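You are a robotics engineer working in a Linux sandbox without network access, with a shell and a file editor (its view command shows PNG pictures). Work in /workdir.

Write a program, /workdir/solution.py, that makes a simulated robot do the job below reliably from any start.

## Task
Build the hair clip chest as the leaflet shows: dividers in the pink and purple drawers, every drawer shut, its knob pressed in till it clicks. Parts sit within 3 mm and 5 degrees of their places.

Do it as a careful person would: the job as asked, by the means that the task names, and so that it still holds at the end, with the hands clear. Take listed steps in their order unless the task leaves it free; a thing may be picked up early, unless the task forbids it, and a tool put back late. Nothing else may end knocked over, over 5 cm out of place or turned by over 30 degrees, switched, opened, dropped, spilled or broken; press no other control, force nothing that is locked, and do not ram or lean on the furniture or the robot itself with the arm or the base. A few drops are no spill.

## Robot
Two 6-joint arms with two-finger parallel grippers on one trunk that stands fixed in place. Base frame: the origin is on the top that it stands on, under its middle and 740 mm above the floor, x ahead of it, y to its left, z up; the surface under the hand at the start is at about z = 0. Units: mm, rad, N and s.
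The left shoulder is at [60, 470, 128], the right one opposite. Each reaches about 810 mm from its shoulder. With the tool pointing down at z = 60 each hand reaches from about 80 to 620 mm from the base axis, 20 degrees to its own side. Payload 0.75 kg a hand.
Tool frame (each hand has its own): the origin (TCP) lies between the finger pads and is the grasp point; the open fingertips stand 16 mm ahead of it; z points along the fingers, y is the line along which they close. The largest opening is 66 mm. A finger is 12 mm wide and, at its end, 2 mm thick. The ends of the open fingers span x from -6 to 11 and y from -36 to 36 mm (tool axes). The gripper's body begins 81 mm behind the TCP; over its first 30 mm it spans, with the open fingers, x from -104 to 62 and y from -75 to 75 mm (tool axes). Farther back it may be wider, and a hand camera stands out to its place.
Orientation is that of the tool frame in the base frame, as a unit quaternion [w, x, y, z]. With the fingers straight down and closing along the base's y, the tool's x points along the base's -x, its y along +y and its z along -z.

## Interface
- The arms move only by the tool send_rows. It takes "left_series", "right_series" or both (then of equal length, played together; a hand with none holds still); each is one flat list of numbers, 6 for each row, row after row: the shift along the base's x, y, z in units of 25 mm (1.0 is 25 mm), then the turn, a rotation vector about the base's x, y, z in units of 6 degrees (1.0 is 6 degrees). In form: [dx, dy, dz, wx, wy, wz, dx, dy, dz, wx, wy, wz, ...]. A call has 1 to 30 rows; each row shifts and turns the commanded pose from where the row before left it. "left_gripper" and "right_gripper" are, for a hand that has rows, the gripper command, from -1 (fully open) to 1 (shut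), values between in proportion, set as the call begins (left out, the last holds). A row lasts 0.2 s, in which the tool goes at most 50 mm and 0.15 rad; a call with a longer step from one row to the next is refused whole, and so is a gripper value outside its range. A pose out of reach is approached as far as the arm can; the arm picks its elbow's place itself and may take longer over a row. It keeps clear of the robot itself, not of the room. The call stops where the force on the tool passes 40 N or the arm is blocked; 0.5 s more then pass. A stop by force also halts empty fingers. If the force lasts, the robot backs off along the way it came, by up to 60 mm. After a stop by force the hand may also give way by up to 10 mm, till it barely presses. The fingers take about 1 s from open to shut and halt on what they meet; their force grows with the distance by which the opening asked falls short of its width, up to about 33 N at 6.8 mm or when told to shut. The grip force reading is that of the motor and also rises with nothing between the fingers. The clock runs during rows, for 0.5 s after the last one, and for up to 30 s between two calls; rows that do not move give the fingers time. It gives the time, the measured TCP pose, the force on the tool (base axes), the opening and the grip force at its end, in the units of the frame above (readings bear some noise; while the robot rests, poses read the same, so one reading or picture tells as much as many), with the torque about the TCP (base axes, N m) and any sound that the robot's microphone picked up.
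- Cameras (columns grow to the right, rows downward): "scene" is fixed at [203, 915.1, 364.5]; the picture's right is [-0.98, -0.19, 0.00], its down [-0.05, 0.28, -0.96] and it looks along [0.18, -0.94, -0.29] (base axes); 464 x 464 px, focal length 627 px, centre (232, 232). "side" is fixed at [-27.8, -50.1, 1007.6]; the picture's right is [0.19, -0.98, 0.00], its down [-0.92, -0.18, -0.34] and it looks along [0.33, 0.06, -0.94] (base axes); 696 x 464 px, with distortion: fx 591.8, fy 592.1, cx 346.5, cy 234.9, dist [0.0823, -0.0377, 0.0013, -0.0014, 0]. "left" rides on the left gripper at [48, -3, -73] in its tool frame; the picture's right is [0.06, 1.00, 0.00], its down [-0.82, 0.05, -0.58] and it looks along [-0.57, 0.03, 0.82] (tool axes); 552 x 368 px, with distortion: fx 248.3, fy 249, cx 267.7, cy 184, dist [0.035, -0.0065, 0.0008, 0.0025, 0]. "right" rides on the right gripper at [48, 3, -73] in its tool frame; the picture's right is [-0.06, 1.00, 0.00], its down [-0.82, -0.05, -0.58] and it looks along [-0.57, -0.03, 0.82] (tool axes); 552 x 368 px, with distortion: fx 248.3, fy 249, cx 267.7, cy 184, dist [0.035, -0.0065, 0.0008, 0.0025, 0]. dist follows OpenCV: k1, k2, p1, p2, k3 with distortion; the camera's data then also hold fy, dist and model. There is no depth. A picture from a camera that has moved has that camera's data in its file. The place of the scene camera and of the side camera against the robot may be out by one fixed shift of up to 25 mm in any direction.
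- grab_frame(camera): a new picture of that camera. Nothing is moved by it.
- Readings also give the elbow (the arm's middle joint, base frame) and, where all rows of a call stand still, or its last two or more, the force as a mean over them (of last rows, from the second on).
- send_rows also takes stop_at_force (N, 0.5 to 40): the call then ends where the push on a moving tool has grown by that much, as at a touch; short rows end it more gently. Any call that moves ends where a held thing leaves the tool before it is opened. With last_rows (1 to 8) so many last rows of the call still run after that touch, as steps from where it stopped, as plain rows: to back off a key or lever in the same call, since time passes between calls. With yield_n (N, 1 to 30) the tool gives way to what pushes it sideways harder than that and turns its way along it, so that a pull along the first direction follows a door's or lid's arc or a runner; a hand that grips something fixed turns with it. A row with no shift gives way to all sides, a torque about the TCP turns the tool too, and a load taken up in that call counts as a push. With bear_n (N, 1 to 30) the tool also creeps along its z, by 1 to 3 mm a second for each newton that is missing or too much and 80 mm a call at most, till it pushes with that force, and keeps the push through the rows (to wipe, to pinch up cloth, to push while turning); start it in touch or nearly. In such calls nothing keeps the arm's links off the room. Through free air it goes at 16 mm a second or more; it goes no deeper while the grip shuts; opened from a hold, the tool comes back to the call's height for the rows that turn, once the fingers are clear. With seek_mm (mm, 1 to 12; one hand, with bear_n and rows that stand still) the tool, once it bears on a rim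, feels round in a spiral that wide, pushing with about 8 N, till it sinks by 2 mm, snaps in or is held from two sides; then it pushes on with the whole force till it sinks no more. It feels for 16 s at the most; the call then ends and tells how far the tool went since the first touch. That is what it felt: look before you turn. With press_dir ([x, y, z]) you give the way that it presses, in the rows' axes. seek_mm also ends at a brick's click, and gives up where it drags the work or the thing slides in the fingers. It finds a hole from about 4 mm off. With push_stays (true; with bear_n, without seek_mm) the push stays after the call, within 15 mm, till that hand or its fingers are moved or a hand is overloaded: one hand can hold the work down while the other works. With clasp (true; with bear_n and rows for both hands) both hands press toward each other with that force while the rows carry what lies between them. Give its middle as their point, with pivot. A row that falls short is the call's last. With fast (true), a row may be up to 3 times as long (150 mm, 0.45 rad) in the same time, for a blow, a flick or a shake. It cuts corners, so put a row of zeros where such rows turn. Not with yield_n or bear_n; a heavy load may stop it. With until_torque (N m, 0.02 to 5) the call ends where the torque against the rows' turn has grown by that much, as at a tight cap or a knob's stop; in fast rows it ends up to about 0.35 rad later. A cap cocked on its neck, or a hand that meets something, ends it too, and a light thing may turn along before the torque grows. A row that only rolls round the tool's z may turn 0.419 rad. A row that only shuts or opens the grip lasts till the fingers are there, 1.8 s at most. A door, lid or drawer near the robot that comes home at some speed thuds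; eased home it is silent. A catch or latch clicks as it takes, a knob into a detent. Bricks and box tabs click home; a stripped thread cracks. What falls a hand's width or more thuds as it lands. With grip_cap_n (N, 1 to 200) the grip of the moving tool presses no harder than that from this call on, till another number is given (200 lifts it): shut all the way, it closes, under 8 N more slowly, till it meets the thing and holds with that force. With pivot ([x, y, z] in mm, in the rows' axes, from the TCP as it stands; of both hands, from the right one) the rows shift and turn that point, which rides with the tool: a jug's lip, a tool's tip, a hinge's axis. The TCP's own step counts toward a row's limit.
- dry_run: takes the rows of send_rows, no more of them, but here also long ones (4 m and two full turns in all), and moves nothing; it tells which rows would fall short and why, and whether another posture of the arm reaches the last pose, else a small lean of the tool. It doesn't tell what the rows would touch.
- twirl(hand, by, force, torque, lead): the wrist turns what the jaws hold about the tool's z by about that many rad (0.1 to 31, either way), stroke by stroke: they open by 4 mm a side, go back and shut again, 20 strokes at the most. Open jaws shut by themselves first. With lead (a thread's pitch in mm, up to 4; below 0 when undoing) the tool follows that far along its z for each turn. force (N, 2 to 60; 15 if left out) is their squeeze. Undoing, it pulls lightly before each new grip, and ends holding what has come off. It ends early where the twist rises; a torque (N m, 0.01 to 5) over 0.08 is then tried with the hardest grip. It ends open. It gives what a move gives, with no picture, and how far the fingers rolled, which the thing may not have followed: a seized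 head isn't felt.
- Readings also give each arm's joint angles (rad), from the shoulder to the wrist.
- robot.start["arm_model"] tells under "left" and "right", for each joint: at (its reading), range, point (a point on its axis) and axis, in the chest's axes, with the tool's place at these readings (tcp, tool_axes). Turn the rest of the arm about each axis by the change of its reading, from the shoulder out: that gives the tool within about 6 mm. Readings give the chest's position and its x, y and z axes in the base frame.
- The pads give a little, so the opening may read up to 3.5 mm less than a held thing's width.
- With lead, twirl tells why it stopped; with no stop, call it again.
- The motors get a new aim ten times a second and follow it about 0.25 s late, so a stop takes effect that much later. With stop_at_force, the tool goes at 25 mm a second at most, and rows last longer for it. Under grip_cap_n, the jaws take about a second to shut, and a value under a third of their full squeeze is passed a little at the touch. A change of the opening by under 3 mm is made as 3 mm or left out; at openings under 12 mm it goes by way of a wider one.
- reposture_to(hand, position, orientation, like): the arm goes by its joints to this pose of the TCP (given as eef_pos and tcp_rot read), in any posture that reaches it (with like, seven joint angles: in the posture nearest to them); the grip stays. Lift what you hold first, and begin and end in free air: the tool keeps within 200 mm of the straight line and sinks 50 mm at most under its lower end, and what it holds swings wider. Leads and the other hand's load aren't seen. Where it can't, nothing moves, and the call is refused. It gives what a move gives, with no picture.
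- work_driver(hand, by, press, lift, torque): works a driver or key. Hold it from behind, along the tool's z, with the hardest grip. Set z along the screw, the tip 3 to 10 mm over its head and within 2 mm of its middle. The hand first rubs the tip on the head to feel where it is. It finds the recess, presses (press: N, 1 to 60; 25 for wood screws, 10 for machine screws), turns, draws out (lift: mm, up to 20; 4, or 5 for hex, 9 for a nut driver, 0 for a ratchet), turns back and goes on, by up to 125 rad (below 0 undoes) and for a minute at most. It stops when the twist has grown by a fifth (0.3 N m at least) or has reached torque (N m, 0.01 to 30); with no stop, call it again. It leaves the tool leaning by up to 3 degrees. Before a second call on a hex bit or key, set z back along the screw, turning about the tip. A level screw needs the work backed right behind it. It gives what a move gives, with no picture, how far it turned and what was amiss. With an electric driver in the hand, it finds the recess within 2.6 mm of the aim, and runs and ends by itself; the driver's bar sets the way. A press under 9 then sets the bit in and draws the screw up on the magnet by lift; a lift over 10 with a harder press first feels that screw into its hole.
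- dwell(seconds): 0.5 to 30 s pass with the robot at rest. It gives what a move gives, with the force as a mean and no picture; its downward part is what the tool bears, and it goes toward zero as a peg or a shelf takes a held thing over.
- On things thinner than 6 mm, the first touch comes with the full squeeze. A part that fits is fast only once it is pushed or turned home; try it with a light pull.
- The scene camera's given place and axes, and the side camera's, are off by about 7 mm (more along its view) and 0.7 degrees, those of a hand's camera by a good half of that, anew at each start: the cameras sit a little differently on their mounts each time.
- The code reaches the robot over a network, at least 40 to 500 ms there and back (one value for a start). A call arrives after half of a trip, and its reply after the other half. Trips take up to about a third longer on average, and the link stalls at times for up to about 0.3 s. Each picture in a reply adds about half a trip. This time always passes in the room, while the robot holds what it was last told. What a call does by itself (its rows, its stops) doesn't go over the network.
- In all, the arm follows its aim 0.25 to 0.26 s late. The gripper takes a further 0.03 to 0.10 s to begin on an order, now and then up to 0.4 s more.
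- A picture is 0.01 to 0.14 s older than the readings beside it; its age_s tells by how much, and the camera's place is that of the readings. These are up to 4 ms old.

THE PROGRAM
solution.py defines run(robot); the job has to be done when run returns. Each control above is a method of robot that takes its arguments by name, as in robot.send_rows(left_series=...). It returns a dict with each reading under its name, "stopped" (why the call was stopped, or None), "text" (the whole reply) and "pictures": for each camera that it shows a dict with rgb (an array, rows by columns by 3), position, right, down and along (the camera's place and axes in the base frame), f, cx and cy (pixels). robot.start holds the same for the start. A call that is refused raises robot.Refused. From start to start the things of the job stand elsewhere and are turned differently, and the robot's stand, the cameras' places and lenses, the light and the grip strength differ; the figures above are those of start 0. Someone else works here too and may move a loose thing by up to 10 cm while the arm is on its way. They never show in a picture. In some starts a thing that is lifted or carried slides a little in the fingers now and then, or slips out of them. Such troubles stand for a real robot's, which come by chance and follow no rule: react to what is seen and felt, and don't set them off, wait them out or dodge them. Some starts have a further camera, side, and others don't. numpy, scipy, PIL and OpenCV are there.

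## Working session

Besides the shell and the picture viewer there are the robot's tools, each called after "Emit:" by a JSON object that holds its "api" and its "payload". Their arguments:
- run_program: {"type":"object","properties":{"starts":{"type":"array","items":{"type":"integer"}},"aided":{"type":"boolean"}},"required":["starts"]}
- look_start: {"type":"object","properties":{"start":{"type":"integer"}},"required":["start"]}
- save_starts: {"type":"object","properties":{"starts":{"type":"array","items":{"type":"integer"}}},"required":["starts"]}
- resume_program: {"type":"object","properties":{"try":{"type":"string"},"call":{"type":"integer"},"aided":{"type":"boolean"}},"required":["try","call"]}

Start 0 reads:
t: 0.0
left_eef_pos: [289.9, 13.1, 222.7]
left_tcp_rot: [-0.003, 0.0, 1.0, 0.007]
left_ft_force: [-0.1, 0.0, -0.5]
left_wrist_torque: [-0.01, 0.02, 0.02]
left_width: 66.0
left_grasp_force: 0.1
left_joint angles: [1.105, 0.651, 0.0, 0.607, 0.0, 1.897, 1.103]
left_elbow: [162.8, 264.9, 330.0]
right_eef_pos: [290.5, -203.3, 319.0]
right_tcp_rot: [-0.004, 0.0, 1.0, -0.004]
right_ft_force: [-0.6, 0.0, -0.7]
right_wrist_torque: [0.0, 0.0, 0.02]
right_width: 66.0
right_grasp_force: 0.1
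right_joint angles: [0.859, 0.033, 0.0, 1.223, 0.0, 1.895, 0.857]
right_elbow: [105.1, -416.8, 426.0]
chest position: [0.0, 0.0, 128.0]
chest axes: [[1.0, 0.0, 0.0], [0.0, 1.0, 0.0], [0.0, 0.0, 1.0]]
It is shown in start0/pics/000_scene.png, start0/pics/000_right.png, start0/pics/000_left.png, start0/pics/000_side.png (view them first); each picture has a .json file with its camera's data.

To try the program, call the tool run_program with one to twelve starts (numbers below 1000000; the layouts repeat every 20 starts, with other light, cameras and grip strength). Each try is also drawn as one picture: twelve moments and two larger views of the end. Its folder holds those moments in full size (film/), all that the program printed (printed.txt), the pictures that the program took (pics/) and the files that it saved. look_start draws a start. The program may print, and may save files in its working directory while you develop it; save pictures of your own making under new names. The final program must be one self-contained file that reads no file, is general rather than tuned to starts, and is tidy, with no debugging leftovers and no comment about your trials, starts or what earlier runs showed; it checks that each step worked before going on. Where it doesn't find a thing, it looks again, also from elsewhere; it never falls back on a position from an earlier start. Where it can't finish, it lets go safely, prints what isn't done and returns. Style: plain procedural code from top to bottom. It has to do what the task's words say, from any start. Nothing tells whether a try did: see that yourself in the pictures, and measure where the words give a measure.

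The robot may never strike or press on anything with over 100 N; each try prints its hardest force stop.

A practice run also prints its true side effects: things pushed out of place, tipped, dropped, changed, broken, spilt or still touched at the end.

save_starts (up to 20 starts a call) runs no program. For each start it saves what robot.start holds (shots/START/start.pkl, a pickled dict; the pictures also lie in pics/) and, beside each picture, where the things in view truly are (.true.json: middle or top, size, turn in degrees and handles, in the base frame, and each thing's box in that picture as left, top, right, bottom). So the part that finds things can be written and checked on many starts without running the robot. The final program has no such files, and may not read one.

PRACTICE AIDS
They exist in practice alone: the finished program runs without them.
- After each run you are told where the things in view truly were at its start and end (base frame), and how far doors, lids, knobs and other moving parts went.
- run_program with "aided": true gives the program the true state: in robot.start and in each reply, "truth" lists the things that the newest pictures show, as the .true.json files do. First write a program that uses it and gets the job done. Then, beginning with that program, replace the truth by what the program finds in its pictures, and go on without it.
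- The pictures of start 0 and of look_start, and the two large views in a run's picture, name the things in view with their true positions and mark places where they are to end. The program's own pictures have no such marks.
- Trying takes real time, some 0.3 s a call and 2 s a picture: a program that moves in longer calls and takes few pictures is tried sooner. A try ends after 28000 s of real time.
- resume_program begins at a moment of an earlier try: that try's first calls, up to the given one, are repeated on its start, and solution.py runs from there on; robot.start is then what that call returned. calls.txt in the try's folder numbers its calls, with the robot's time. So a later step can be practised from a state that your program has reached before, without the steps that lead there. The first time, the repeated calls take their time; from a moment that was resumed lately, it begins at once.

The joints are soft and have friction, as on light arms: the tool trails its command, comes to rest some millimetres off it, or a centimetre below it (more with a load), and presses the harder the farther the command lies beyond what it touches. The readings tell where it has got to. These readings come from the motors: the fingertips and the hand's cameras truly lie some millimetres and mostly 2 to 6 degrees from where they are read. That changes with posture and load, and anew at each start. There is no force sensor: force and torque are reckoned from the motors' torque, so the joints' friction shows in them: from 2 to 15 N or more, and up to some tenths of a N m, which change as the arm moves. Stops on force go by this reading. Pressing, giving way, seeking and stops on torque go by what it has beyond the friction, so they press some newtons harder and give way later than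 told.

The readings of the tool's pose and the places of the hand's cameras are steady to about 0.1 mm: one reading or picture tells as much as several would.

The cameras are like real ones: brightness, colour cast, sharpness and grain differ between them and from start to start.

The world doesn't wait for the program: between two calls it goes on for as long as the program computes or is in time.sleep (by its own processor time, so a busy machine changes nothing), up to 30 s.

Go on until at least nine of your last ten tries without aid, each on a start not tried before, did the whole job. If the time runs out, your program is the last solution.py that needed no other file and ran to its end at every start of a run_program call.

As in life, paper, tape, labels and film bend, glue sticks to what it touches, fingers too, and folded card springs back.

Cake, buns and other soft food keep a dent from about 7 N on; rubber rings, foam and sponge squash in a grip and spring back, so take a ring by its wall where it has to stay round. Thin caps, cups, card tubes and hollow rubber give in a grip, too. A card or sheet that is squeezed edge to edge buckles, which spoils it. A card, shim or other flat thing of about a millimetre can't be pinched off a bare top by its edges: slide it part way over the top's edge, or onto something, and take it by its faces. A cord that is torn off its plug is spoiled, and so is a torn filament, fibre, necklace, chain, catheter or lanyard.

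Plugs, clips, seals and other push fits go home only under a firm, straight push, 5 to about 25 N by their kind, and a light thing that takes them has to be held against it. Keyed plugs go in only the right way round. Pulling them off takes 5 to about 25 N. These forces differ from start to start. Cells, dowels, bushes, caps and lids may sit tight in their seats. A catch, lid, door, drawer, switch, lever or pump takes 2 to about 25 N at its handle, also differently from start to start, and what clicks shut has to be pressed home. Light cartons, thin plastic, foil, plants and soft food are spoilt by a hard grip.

```bash
cd /workdir; ls -laR . | head -50; for f in start0/pics/*.json; do echo $f; cat $f; echo; done; nproc; python3 -V; pip list 2>/dev/null
```

```text
.:
total 16
drwxr-xr-x  4 agent agent 4096 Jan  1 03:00 .
drwxr-xr-x 22 root  root  4096 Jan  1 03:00 ..
drwxr-xr-x  2 agent agent 4096 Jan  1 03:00 pics
drwxr-xr-x  3 agent agent 4096 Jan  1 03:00 start0

./pics:
total 8
drwxr-xr-x 2 agent agent 4096 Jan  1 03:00 .
drwxr-xr-x 4 agent agent 4096 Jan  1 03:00 ..

./start0:
total 12
drwxr-xr-x 3 agent agent 4096 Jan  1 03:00 .
drwxr-xr-x 4 agent agent 4096 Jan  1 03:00 ..
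drwxr-xr-x 2 agent agent 4096 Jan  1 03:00 pics

./start0/pics:
total 1416
drwxr-xr-x 2 agent agent   4096 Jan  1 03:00 .
drwxr-xr-x 3 agent agent   4096 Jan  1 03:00 ..
-rw-r--r-- 1 agent agent    269 Jan  1  1970 000_left.json
-rw-r--r-- 1 agent agent 279489 Jan  1  1970 000_left.png
-rw-r--r-- 1 agent agent    275 Jan  1  1970 000_right.json
-rw-r--r-- 1 agent agent 309721 Jan  1  1970 000_right.png
-rw-r--r-- 1 agent agent    196 Jan  1  1970 000_scene.json
-rw-r--r-- 1 agent agent 331033 Jan  1  1970 000_scene.png
-rw-r--r-- 1 agent agent    273 Jan  1  1970 000_side.json
-rw-r--r-- 1 agent agent 497337 Jan  1  1970 000_side.png
start0/pics/000_left.json
{"position": [243.5, 8.8, 296.0], "right": [-0.0596, 0.9981, 0.0156], "down": [0.8205, 0.0401, 0.5701], "along": [0.5684, 0.0468, -0.8214], "f": 248.3, "cx": 267.7, "cy": 184.0, "fy": 249.0, "dist": [0.035, -0.0065, 0.0008, 0.0025, 0], "model": "radial", "age_s": 0.04}
start0/pics/000_right.json
{"position": [243.0, -199.6, 392.3], "right": [0.0591, 0.9982, -0.0072], "down": [0.8205, -0.0445, 0.5699], "along": [0.5686, -0.0395, -0.8216], "f": 248.3, "cx": 267.7, "cy": 184.0, "fy": 249.0, "dist": [0.035, -0.0065, 0.0008, 0.0025, 0], "model": "radial", "age_s": 0.036}
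start0/pics/000_scene.json
{"position": [203.0, 915.1, 364.5], "right": [-0.9821, -0.1882, 0.0], "down": [-0.0543, 0.2833, -0.9575], "along": [0.1802, -0.9404, -0.2884], "f": 626.7, "cx": 232.0, "cy": 232.0, "age_s": 0.052}
start0/pics/000_side.json
{"position": [-27.8, -50.1, 1007.6], "right": [0.1891, -0.982, 0.0], "down": [-0.9249, -0.1781, -0.336], "along": [0.3299, 0.0635, -0.9419], "f": 591.8, "cx": 346.5, "cy": 234.9, "fy": 592.1, "dist": [0.0823, -0.0377, 0.0013, -0.0014, 0], "model": "radial", "age_s": 0.067}
2
Python 3.13.15
```

View /workdir/start0/pics/000_scene.png

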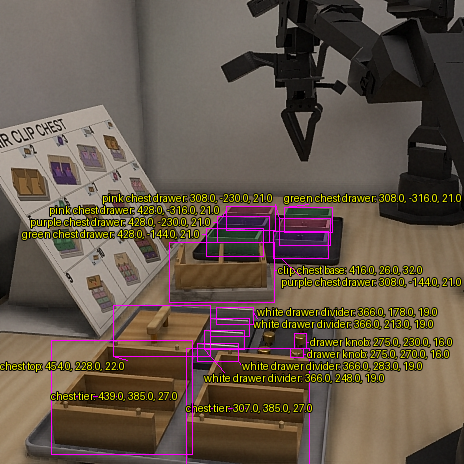

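View /workdir/start0/pics/000_side.png

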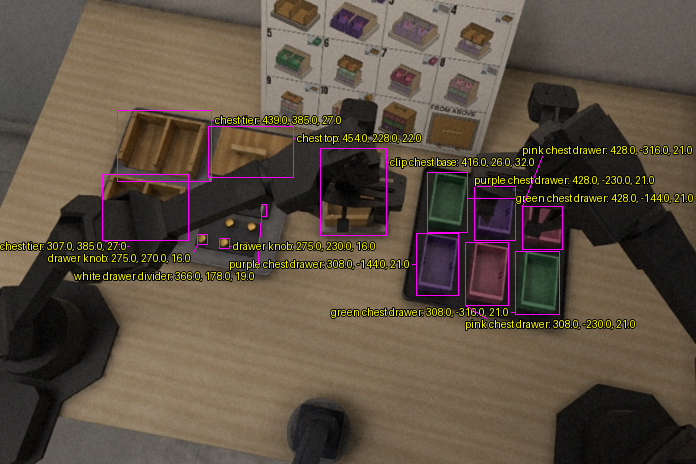

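View /workdir/start0/pics/000_left.png

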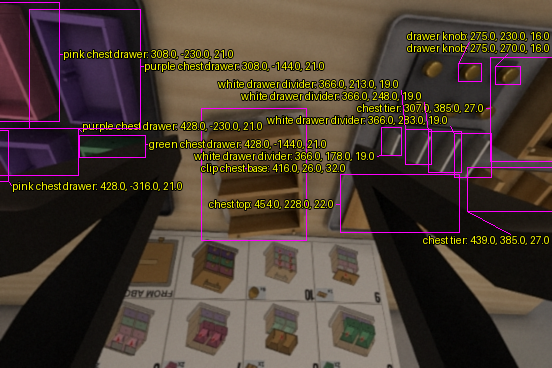

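View /workdir/start0/pics/000_right.png

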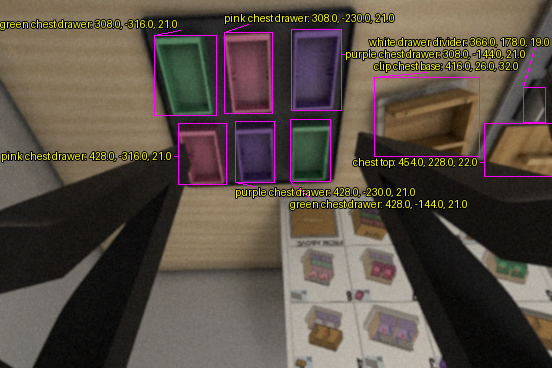

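Emit:
{"api": "save_starts", "payload": {"starts": [0,1,2,3,4,5,6,7,8,9,10,11,12,13,14,15,16,17,18,19]}}

```text
shots/0: start.pkl, pics/000_scene.true.json, pics/000_right.true.json, pics/000_left.true.json, pics/000_side.true.json
shots/1: start.pkl, pics/000_scene.true.json, pics/000_right.true.json, pics/000_left.true.json, pics/000_side.true.json
shots/2: start.pkl, pics/000_scene.true.json, pics/000_right.true.json, pics/000_left.true.json, pics/000_side.true.json
shots/3: start.pkl, pics/000_scene.true.json, pics/000_right.true.json, pics/000_left.true.json, pics/000_side.true.json
shots/4: start.pkl, pics/000_scene.true.json, pics/000_right.true.json, pics/000_left.true.json, pics/000_side.true.json
shots/5: start.pkl, pics/000_scene.true.json, pics/000_right.true.json, pics/000_left.true.json, pics/000_side.true.json
shots/6: start.pkl, pics/000_scene.true.json, pics/000_right.true.json, pics/000_left.true.json, pics/000_side.true.json
shots/7: start.pkl, pics/000_scene.true.json, pics/000_right.true.json, pics/000_left.true.json, pics/000_side.true.json
shots/8: start.pkl, pics/000_scene.true.json, pics/000_right.true.json, pics/000_left.true.json, pics/000_side.true.json
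shots/9: start.pkl, pics/000_scene.true.json, pics/000_right.true.json, pics/000_left.true.json, pics/000_side.true.json
shots/10: start.pkl, pics/000_scene.true.json, pics/000_right.true.json, pics/000_left.true.json, pics/000_side.true.json
shots/11: start.pkl, pics/000_scene.true.json, pics/000_right.true.json, pics/000_left.true.json, pics/000_side.true.json
shots/12: start.pkl, pics/000_scene.true.json, pics/000_right.true.json, pics/000_left.true.json, pics/000_side.true.json
shots/13: start.pkl, pics/000_scene.true.json, pics/000_right.true.json, pics/000_left.true.json, pics/000_side.true.json
shots/14: start.pkl, pics/000_scene.true.json, pics/000_right.true.json, pics/000_left.true.json, pics/000_side.true.json
shots/15: start.pkl, pics/000_scene.true.json, pics/000_right.true.json, pics/000_left.true.json, pics/000_side.true.json
shots/16: start.pkl, pics/000_scene.true.json, pics/000_right.true.json, pics/000_left.true.json, pics/000_side.true.json
shots/17: start.pkl, pics/000_scene.true.json, pics/000_right.true.json, pics/000_left.true.json, pics/000_side.true.json
shots/18: start.pkl, pics/000_scene.true.json, pics/000_right.true.json, pics/000_left.true.json, pics/000_side.true.json
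shots/19: start.pkl, pics/000_scene.true.json, pics/000_right.true.json, pics/000_left.true.json, pics/000_side.true.json
```

```bash
cd /workdir; python3 -c "
import numpy, scipy, cv2, PIL
print(numpy.__version__, scipy.__version__, cv2.__version__, PIL.__version__)"; free -g; which gcc g++ cc; python3 -c "import matplotlib"; python3 -c "import mujoco"; python3 -c "import numba"
```

```text
2.3.5 1.16.1 4.12.0 12.3.0
               total        used        free      shared  buff/cache   available
Mem:               3           0           3           0           0           3
Swap:              0           0           0which: no gcc in (/usr/local/sbin:/usr/local/bin:/usr/sbin:/usr/bin:/sbin:/bin)
which: no g++ in (/usr/local/sbin:/usr/local/bin:/usr/sbin:/usr/bin:/sbin:/bin)
which: no cc in (/usr/local/sbin:/usr/local/bin:/usr/sbin:/usr/bin:/sbin:/bin)
Traceback (most recent call last):
  File "<string>", line 1, in <module>
    import matplotlib
ModuleNotFoundError: No module named 'matplotlib'
Traceback (most recent call last):
  File "<string>", line 1, in <module>
    import numba
ModuleNotFoundError: No module named 'numba'
```

```bash
cd /workdir; ls -R shots/0; for c in scene side left right; do echo $c; cat shots/0/pics/000_$c.true.json; echo; done; python3 -c "
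import pickle
s=pickle.load(open('shots/0/start.pkl','rb'))
for k,v in s.items():
    if k=='pictures':
        for c,p in v.items(): print(c,{a:(b if a!='rgb' else b.shape) for a,b in p.items()})
    else: print(k,':',v)
"
```

```text
shots/0:
pics
start.pkl

shots/0/pics:
000_left.json
000_left.png
000_left.true.json
000_right.json
000_right.png
000_right.true.json
000_scene.json
000_scene.png
000_scene.true.json
000_side.json
000_side.png
000_side.true.json
scene
{"time_s": 0.0, "things": [{"name": "clip chest base", "centre": [416.0, 26.0, 32.0], "size": [156.0, 118.0, 63.0], "yaw": 11.0, "tilt": 0, "foot_top_z": [0.0, 63.0], "box": [169, 242, 274, 302]}, {"name": "chest tier", "centre": [307.0, 385.0, 27.0], "size": [136.0, 100.0, 45.0], "yaw": -90.0, "tilt": 0, "foot_top_z": [4.0, 49.0], "box": [186, 348, 309, 464]}, {"name": "chest tier", "centre": [439.0, 385.0, 27.0], "size": [136.0, 100.0, 45.0], "yaw": -90.0, "tilt": 0, "foot_top_z": [4.0, 49.0], "box": [51, 340, 192, 454]}, {"name": "chest top", "centre": [454.0, 228.0, 22.0], "size": [136.0, 100.0, 36.0], "yaw": -90.0, "tilt": 0, "foot_top_z": [4.0, 40.0], "box": [113, 305, 210, 356]}, {"name": "purple chest drawer", "centre": [428.0, -230.0, 21.0], "size": [56.0, 34.0, 94.0], "yaw": -90.0, "tilt": 90, "foot_top_z": [4.0, 38.0], "box": [217, 216, 269, 242]}, {"name": "white drawer divider", "centre": [366.0, 283.0, 19.0], "size": [49.0, 3.0, 28.0], "yaw": 0.0, "tilt": 0, "foot_top_z": [5.0, 33.0], "box": [197, 343, 238, 361]}, {"name": "purple chest drawer", "centre": [308.0, -144.0, 21.0], "size": [56.0, 34.0, 94.0], "yaw": -90.0, "tilt": 90, "foot_top_z": [4.0, 38.0], "box": [273, 231, 328, 258]}, {"name": "white drawer divider", "centre": [366.0, 248.0, 19.0], "size": [49.0, 3.0, 28.0], "yaw": 0.0, "tilt":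 0, "foot_top_z": [5.0, 33.0], "box": [204, 330, 244, 349]}, {"name": "green chest drawer", "centre": [308.0, -316.0, 21.0], "size": [56.0, 34.0, 94.0], "yaw": -90.0, "tilt": 90, "foot_top_z": [4.0, 38.0], "box": [284, 207, 332, 232]}, {"name": "green chest drawer", "centre": [428.0, -144.0, 21.0], "size": [56.0, 34.0, 94.0], "yaw": -90.0, "tilt": 90, "foot_top_z": [4.0, 38.0], "box": [206, 228, 263, 256]}, {"name": "pink chest drawer", "centre": [308.0, -230.0, 21.0], "size": [56.0, 34.0, 94.0], "yaw": -90.0, "tilt": 90, "foot_top_z": [4.0, 38.0], "box": [279, 218, 330, 245]}, {"name": "white drawer divider", "centre": [366.0, 213.0, 19.0], "size": [49.0, 3.0, 28.0], "yaw": 0.0, "tilt": 0, "foot_top_z": [5.0, 33.0], "box": [210, 318, 249, 336]}, {"name": "pink chest drawer", "centre": [428.0, -316.0, 21.0], "size": [56.0, 34.0, 94.0], "yaw": -90.0, "tilt": 90, "foot_top_z": [4.0, 38.0], "box": [226, 206, 275, 230]}, {"name": "white drawer divider", "centre": [366.0, 178.0, 19.0], "size": [49.0, 3.0, 28.0], "yaw": 0.0, "tilt": 0, "foot_top_z": [5.0, 33.0], "box": [216, 307, 253, 324]}, {"name": "drawer knob", "centre": [275.0, 270.0, 16.0], "size": [15.0, 15.0, 20.0], "yaw": 90.0, "tilt": 0, "foot_top_z": [6.0, 26.0], "box": [290, 348, 303, 357]}, {"name": "drawer knob", "centre": [275.0, 230.0, 16.0], "size": [15.0, 15.0, 20.0], "yaw": 90.0, "tilt": 0, "foot_top_z": [6.0, 26.0], "box": [294, 333, 306, 348]}]}
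side
{"time_s": 0.0, "things": [{"name": "clip chest base", "centre": [416.0, 26.0, 32.0], "size": [156.0, 118.0, 63.0], "yaw": 11.0, "tilt": 0, "foot_top_z": [0.0, 63.0], "box": [320, 148, 386, 235]}, {"name": "chest tier", "centre": [307.0, 385.0, 27.0], "size": [136.0, 100.0, 45.0], "yaw": -90.0, "tilt": 0, "foot_top_z": [4.0, 49.0], "box": [102, 174, 188, 240]}, {"name": "chest tier", "centre": [439.0, 385.0, 27.0], "size": [136.0, 100.0, 45.0], "yaw": -90.0, "tilt": 0, "foot_top_z": [4.0, 49.0], "box": [117, 110, 211, 181]}, {"name": "chest top", "centre": [454.0, 228.0, 22.0], "size": [136.0, 100.0, 36.0], "yaw": -90.0, "tilt": 0, "foot_top_z": [4.0, 40.0], "box": [208, 126, 293, 177]}, {"name": "purple chest drawer", "centre": [428.0, -230.0, 21.0], "size": [56.0, 34.0, 94.0], "yaw": -90.0, "tilt": 90, "foot_top_z": [4.0, 38.0], "box": [474, 186, 515, 240]}, {"name": "white drawer divider", "centre": [366.0, 283.0, 19.0], "size": [49.0, 3.0, 28.0], "yaw": 0.0, "tilt": 0, "foot_top_z": [5.0, 33.0]}, {"name": "purple chest drawer", "centre": [308.0, -144.0, 21.0], "size": [56.0, 34.0, 94.0], "yaw": -90.0, "tilt": 90, "foot_top_z": [4.0, 38.0], "box": [416, 233, 458, 295]}, {"name": "white drawer divider", "centre": [366.0, 248.0, 19.0], "size": [49.0, 3.0, 28.0], "yaw": 0.0, "tilt": 0, "foot_top_z": [5.0, 33.0]}, {"name": "green chest drawer", "centre": [308.0, -316.0, 21.0], "size": [56.0, 34.0, 94.0], "yaw": -90.0, "tilt": 90, "foot_top_z": [4.0, 38.0], "box": [515, 251, 559, 314]}, {"name": "green chest drawer", "centre": [428.0, -144.0, 21.0], "size": [56.0, 34.0, 94.0], "yaw": -90.0, "tilt": 90, "foot_top_z": [4.0, 38.0], "box": [427, 172, 467, 232]}, {"name": "pink chest drawer", "centre": [308.0, -230.0, 21.0], "size": [56.0, 34.0, 94.0], "yaw": -90.0, "tilt":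 90, "foot_top_z": [4.0, 38.0], "box": [465, 242, 508, 305]}, {"name": "white drawer divider", "centre": [366.0, 213.0, 19.0], "size": [49.0, 3.0, 28.0], "yaw": 0.0, "tilt": 0, "foot_top_z": [5.0, 33.0]}, {"name": "pink chest drawer", "centre": [428.0, -316.0, 21.0], "size": [56.0, 34.0, 94.0], "yaw": -90.0, "tilt": 90, "foot_top_z": [4.0, 38.0], "box": [522, 206, 562, 249]}, {"name": "white drawer divider", "centre": [366.0, 178.0, 19.0], "size": [49.0, 3.0, 28.0], "yaw": 0.0, "tilt": 0, "foot_top_z": [5.0, 33.0], "box": [261, 204, 266, 216]}, {"name": "drawer knob", "centre": [275.0, 270.0, 16.0], "size": [15.0, 15.0, 20.0], "yaw": 90.0, "tilt": 0, "foot_top_z": [6.0, 26.0], "box": [197, 234, 207, 244]}, {"name": "drawer knob", "centre": [275.0, 230.0, 16.0], "size": [15.0, 15.0, 20.0], "yaw": 90.0, "tilt": 0, "foot_top_z": [6.0, 26.0], "box": [219, 238, 229, 248]}]}
left
{"time_s": 0.0, "things": [{"name": "clip chest base", "centre": [416.0, 26.0, 32.0], "size": [156.0, 118.0, 63.0], "yaw": 11.0, "tilt": 0, "foot_top_z": [0.0, 63.0], "box": [201, 108, 306, 240]}, {"name": "chest tier", "centre": [307.0, 385.0, 27.0], "size": [136.0, 100.0, 45.0], "yaw": -90.0, "tilt": 0, "foot_top_z": [4.0, 49.0], "box": [490, 57, 554, 161]}, {"name": "chest tier", "centre": [439.0, 385.0, 27.0], "size": [136.0, 100.0, 45.0], "yaw": -90.0, "tilt": 0, "foot_top_z": [4.0, 49.0], "box": [467, 167, 553, 211]}, {"name": "chest top", "centre": [454.0, 228.0, 22.0], "size": [136.0, 100.0, 36.0], "yaw": -90.0, "tilt": 0, "foot_top_z": [4.0, 40.0], "box": [340, 174, 459, 232]}, {"name": "purple chest drawer", "centre": [428.0, -230.0, 21.0], "size": [56.0, 34.0, 94.0], "yaw": -90.0, "tilt": 90, "foot_top_z": [4.0, 38.0], "box": [-10, 128, 78, 175]}, {"name": "white drawer divider", "centre":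 [366.0, 283.0, 19.0], "size": [49.0, 3.0, 28.0], "yaw": 0.0, "tilt": 0, "foot_top_z": [5.0, 33.0], "box": [454, 133, 491, 177]}, {"name": "purple chest drawer", "centre": [308.0, -144.0, 21.0], "size": [56.0, 34.0, 94.0], "yaw": -90.0, "tilt": 90, "foot_top_z": [4.0, 38.0], "box": [29, 9, 140, 128]}, {"name": "white drawer divider", "centre": [366.0, 248.0, 19.0], "size": [49.0, 3.0, 28.0], "yaw": 0.0, "tilt": 0, "foot_top_z": [5.0, 33.0], "box": [428, 131, 461, 172]}, {"name": "green chest drawer", "centre": [308.0, -316.0, 21.0], "size": [56.0, 34.0, 94.0], "yaw": -90.0, "tilt": 90, "foot_top_z": [4.0, 38.0]}, {"name": "green chest drawer", "centre": [428.0, -144.0, 21.0], "size": [56.0, 34.0, 94.0], "yaw": -90.0, "tilt": 90, "foot_top_z": [4.0, 38.0], "box": [79, 135, 145, 157]}, {"name": "pink chest drawer", "centre": [308.0, -230.0, 21.0], "size": [56.0, 34.0, 94.0], "yaw": -90.0, "tilt": 90, "foot_top_z": [4.0, 38.0], "box": [-14, 2, 59, 121]}, {"name": "white drawer divider", "centre": [366.0, 213.0, 19.0], "size": [49.0, 3.0, 28.0], "yaw": 0.0, "tilt": 0, "foot_top_z": [5.0, 33.0], "box": [405, 129, 431, 164]}, {"name": "pink chest drawer", "centre": [428.0, -316.0, 21.0], "size": [56.0, 34.0, 94.0], "yaw": -90.0, "tilt": 90, "foot_top_z": [4.0, 38.0], "box": [-13, 130, 8, 181]}, {"name": "white drawer divider", "centre": [366.0, 178.0, 19.0], "size": [49.0, 3.0, 28.0], "yaw": 0.0, "tilt": 0, "foot_top_z": [5.0, 33.0], "box": [381, 127, 401, 155]}, {"name": "drawer knob", "centre": [275.0, 270.0, 16.0], "size": [15.0, 15.0, 20.0], "yaw": 90.0, "tilt": 0, "foot_top_z": [6.0, 26.0], "box": [495, 66, 520, 84]}, {"name": "drawer knob", "centre": [275.0, 230.0, 16.0], "size": [15.0, 15.0, 20.0], "yaw": 90.0, "tilt": 0, "foot_top_z": [6.0, 26.0], "box": [458, 63, 481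, 81]}]}
right
{"time_s": 0.0, "things": [{"name": "clip chest base", "centre": [416.0, 26.0, 32.0], "size": [156.0, 118.0, 63.0], "yaw": 11.0, "tilt": 0, "foot_top_z": [0.0, 63.0], "box": [374, 77, 479, 156]}, {"name": "chest tier", "centre": [307.0, 385.0, 27.0], "size": [136.0, 100.0, 45.0], "yaw": -90.0, "tilt": 0, "foot_top_z": [4.0, 49.0]}, {"name": "chest tier", "centre": [439.0, 385.0, 27.0], "size": [136.0, 100.0, 45.0], "yaw": -90.0, "tilt": 0, "foot_top_z": [4.0, 49.0]}, {"name": "chest top", "centre": [454.0, 228.0, 22.0], "size": [136.0, 100.0, 36.0], "yaw": -90.0, "tilt": 0, "foot_top_z": [4.0, 40.0], "box": [484, 123, 553, 176]}, {"name": "purple chest drawer", "centre": [428.0, -230.0, 21.0], "size": [56.0, 34.0, 94.0], "yaw": -90.0, "tilt": 90, "foot_top_z": [4.0, 38.0], "box": [235, 121, 274, 182]}, {"name": "white drawer divider", "centre": [366.0, 283.0, 19.0], "size": [49.0, 3.0, 28.0], "yaw": 0.0, "tilt": 0, "foot_top_z": [5.0, 33.0]}, {"name": "purple chest drawer", "centre": [308.0, -144.0, 21.0], "size": [56.0, 34.0, 94.0], "yaw": -90.0, "tilt": 90, "foot_top_z": [4.0, 38.0], "box": [291, 29, 341, 110]}, {"name": "white drawer divider", "centre": [366.0, 248.0, 19.0], "size": [49.0, 3.0, 28.0], "yaw": 0.0, "tilt": 0, "foot_top_z": [5.0, 33.0]}, {"name": "green chest drawer", "centre": [308.0, -316.0, 21.0], "size": [56.0, 34.0, 94.0], "yaw": -90.0, "tilt": 90, "foot_top_z": [4.0, 38.0], "box": [154, 35, 216, 115]}, {"name": "green chest drawer", "centre": [428.0, -144.0, 21.0], "size": [56.0, 34.0, 94.0], "yaw": -90.0, "tilt": 90, "foot_top_z": [4.0, 38.0], "box": [290, 119, 330, 181]}, {"name": "pink chest drawer", "centre": [308.0, -230.0, 21.0], "size": [56.0, 34.0, 94.0], "yaw": -90.0, "tilt": 90, "foot_top_z": [4.0, 38.0], "box": [224, 32, 272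, 113]}, {"name": "white drawer divider", "centre": [366.0, 213.0, 19.0], "size": [49.0, 3.0, 28.0], "yaw": 0.0, "tilt": 0, "foot_top_z": [5.0, 33.0]}, {"name": "pink chest drawer", "centre": [428.0, -316.0, 21.0], "size": [56.0, 34.0, 94.0], "yaw": -90.0, "tilt": 90, "foot_top_z": [4.0, 38.0], "box": [178, 123, 226, 184]}, {"name": "white drawer divider", "centre": [366.0, 178.0, 19.0], "size": [49.0, 3.0, 28.0], "yaw": 0.0, "tilt": 0, "foot_top_z": [5.0, 33.0], "box": [523, 87, 545, 122]}, {"name": "drawer knob", "centre": [275.0, 270.0, 16.0], "size": [15.0, 15.0, 20.0], "yaw": 90.0, "tilt": 0, "foot_top_z": [6.0, 26.0]}, {"name": "drawer knob", "centre": [275.0, 230.0, 16.0], "size": [15.0, 15.0, 20.0], "yaw": 90.0, "tilt": 0, "foot_top_z": [6.0, 26.0]}]}
stopped : None
text : t: 0.0
left_eef_pos: [289.9, 13.1, 222.7]
left_tcp_rot: [-0.003, 0.0, 1.0, 0.007]
left_ft_force: [-0.1, 0.0, -0.5]
left_wrist_torque: [-0.01, 0.02, 0.02]
left_width: 66.0
left_grasp_force: 0.1
left_joint angles: [1.105, 0.651, 0.0, 0.607, 0.0, 1.897, 1.103]
left_elbow: [162.8, 264.9, 330.0]
right_eef_pos: [290.5, -203.3, 319.0]
right_tcp_rot: [-0.004, 0.0, 1.0, -0.004]
right_ft_force: [-0.6, 0.0, -0.7]
right_wrist_torque: [0.0, 0.0, 0.02]
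right_width: 66.0
right_grasp_force: 0.1
right_joint angles: [0.859, 0.033, 0.0, 1.223, 0.0, 1.895, 0.857]
right_elbow: [105.1, -416.8, 426.0]
chest position: [0.0, 0.0, 128.0]
chest axes: [[1.0, 0.0, 0.0], [0.0, 1.0, 0.0], [0.0, 0.0, 1.0]]
t : 0.0
left_eef_pos : [289.9, 13.1, 222.7]
left_tcp_rot : [-0.003, 0.0, 1.0, 0.007]
left_ft_force : [-0.1, 0.0, -0.5]
left_wrist_torque : [-0.01, 0.02, 0.02]
left_width : 66.0
left_grasp_force : 0.1
left_joint angles : [1.105, 0.651, 0.0, 0.607, 0.0, 1.897, 1.103]
left_elbow : [162.8, 264.9, 330.0]
right_eef_pos : [290.5, -203.3, 319.0]
right_tcp_rot : [-0.004, 0.0, 1.0, -0.004]
right_ft_force : [-0.6, 0.0, -0.7]
right_wrist_torque : [0.0, 0.0, 0.02]
right_width : 66.0
right_grasp_force : 0.1
right_joint angles : [0.859, 0.033, 0.0, 1.223, 0.0, 1.895, 0.857]
right_elbow : [105.1, -416.8, 426.0]
chest position : [0.0, 0.0, 128.0]
chest axes : [[1.0, 0.0, 0.0], [0.0, 1.0, 0.0], [0.0, 0.0, 1.0]]
scene {'position': array([203. , 915.1, 364.5]), 'right': array([-0.9821, -0.1882,  0.    ]), 'down': array([-0.0543,  0.2833, -0.9575]), 'along': array([ 0.1802, -0.9404, -0.2884]), 'f': 626.7, 'cx': 232.0, 'cy': 232.0, 'age_s': 0.052, 'rgb': (464, 464, 3)}
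right {'position': array([ 243. , -199.6,  392.3]), 'right': array([ 0.0591,  0.9982, -0.0072]), 'down': array([ 0.8205, -0.0445,  0.5699]), 'along': array([ 0.5686, -0.0395, -0.8216]), 'f': 248.3, 'cx': 267.7, 'cy': 184.0, 'fy': 249.0, 'dist': array([ 0.035 , -0.0065,  0.0008,  0.0025,  0.    ]), 'model': 'radial', 'age_s': 0.036, 'rgb': (368, 552, 3)}
left {'position': array([243.5,   8.8, 296. ]), 'right': array([-0.0596,  0.9981,  0.0156]), 'down': array([0.8205, 0.0401, 0.5701]), 'along': array([ 0.5684,  0.0468, -0.8214]), 'f': 248.3, 'cx': 267.7, 'cy': 184.0, 'fy': 249.0, 'dist': array([ 0.035 , -0.0065,  0.0008,  0.0025,  0.    ]), 'model': 'radial', 'age_s': 0.04, 'rgb': (368, 552, 3)}
side {'position': array([ -27.8,  -50.1, 1007.6]), 'right': array([ 0.1891, -0.982 ,  0.    ]), 'down': array([-0.9249, -0.1781, -0.336 ]), 'along': array([ 0.3299,  0.0635, -0.9419]), 'f': 591.8, 'cx': 346.5, 'cy': 234.9, 'fy': 592.1, 'dist': array([ 0.0823, -0.0377,  0.0013, -0.0014,  0.    ]), 'model': 'radial', 'age_s': 0.067, 'rgb': (464, 696, 3)}
arm_model : {'left': {'at': [1.10479, 0.65136, 0.0, 0.60807, 0.00017, 1.89787, 1.10322], 'range': [[-3.05433, 3.05433], [-1.81514, 1.22173], [0.0, 0.0], [0.03491, 3.10669], [-3.05433, 3.05433], [-1.8326, 2.19911], [-3.05433, 3.05433]], 'point': [[60.0, 470.0, -48.0], [60.0, 470.0, 0.0], [60.0, 470.0, 0.0], [163.0, 265.2, 202.5], [248.6, 95.1, 263.8], [291.3, 10.1, 294.4], [290.6, 11.5, 189.7]], 'axis': [[0.0, 0.0, -1.0], [0.8933, 0.4494, 0.0], [0.0, 0.0, 0.0], [0.8933, 0.4494, 0.0], [-0.4278, 0.8504, -0.3064], [0.8934, 0.4493, -0.0002], [0.0073, -0.0139, 0.9999]], 'slides': [False, False, False, False, False, False, False], 'tcp': [290.0, 12.9, 94.7], 'tool_axes': [[-1.0, 0.0007, 0.0065], [0.0008, 0.9999, 0.0139], [-0.0065, 0.0139,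 -0.9999]]}, 'right': {'at': [0.85818, 0.03299, 0.0, 1.22313, 0.0, 1.8963, 0.85696], 'range': [[-3.05433, 3.05433], [-1.81514, 1.22173], [0.0, 0.0], [0.03491, 3.10669], [-3.05433, 3.05433], [-1.8326, 2.19911], [-3.05433, 3.05433]], 'point': [[60.0, -470.0, -48.0], [60.0, -470.0, 0.0], [60.0, -470.0, 0.0], [105.4, -417.5, 297.9], [229.7, -273.6, 359.8], [291.9, -201.6, 390.7], [291.1, -202.5, 286.0]], 'axis': [[0.0, 0.0, 1.0], [-0.7567, 0.6538, 0.0], [0.0, 0.0, 0.0], [-0.7567, 0.6538, 0.0], [0.6217, 0.7196, 0.3094], [-0.7567, 0.6537, 0.0001], [-0.0072, -0.0082, -0.9999]], 'slides': [False, False, False, False, False, False, False], 'tcp': [290.5, -203.2, 191.0], 'tool_axes': [[-1.0, -0.0005, 0.0064], [-0.0005, 1.0, -0.0082], [-0.0064, -0.0082, -0.9999]]}}
```

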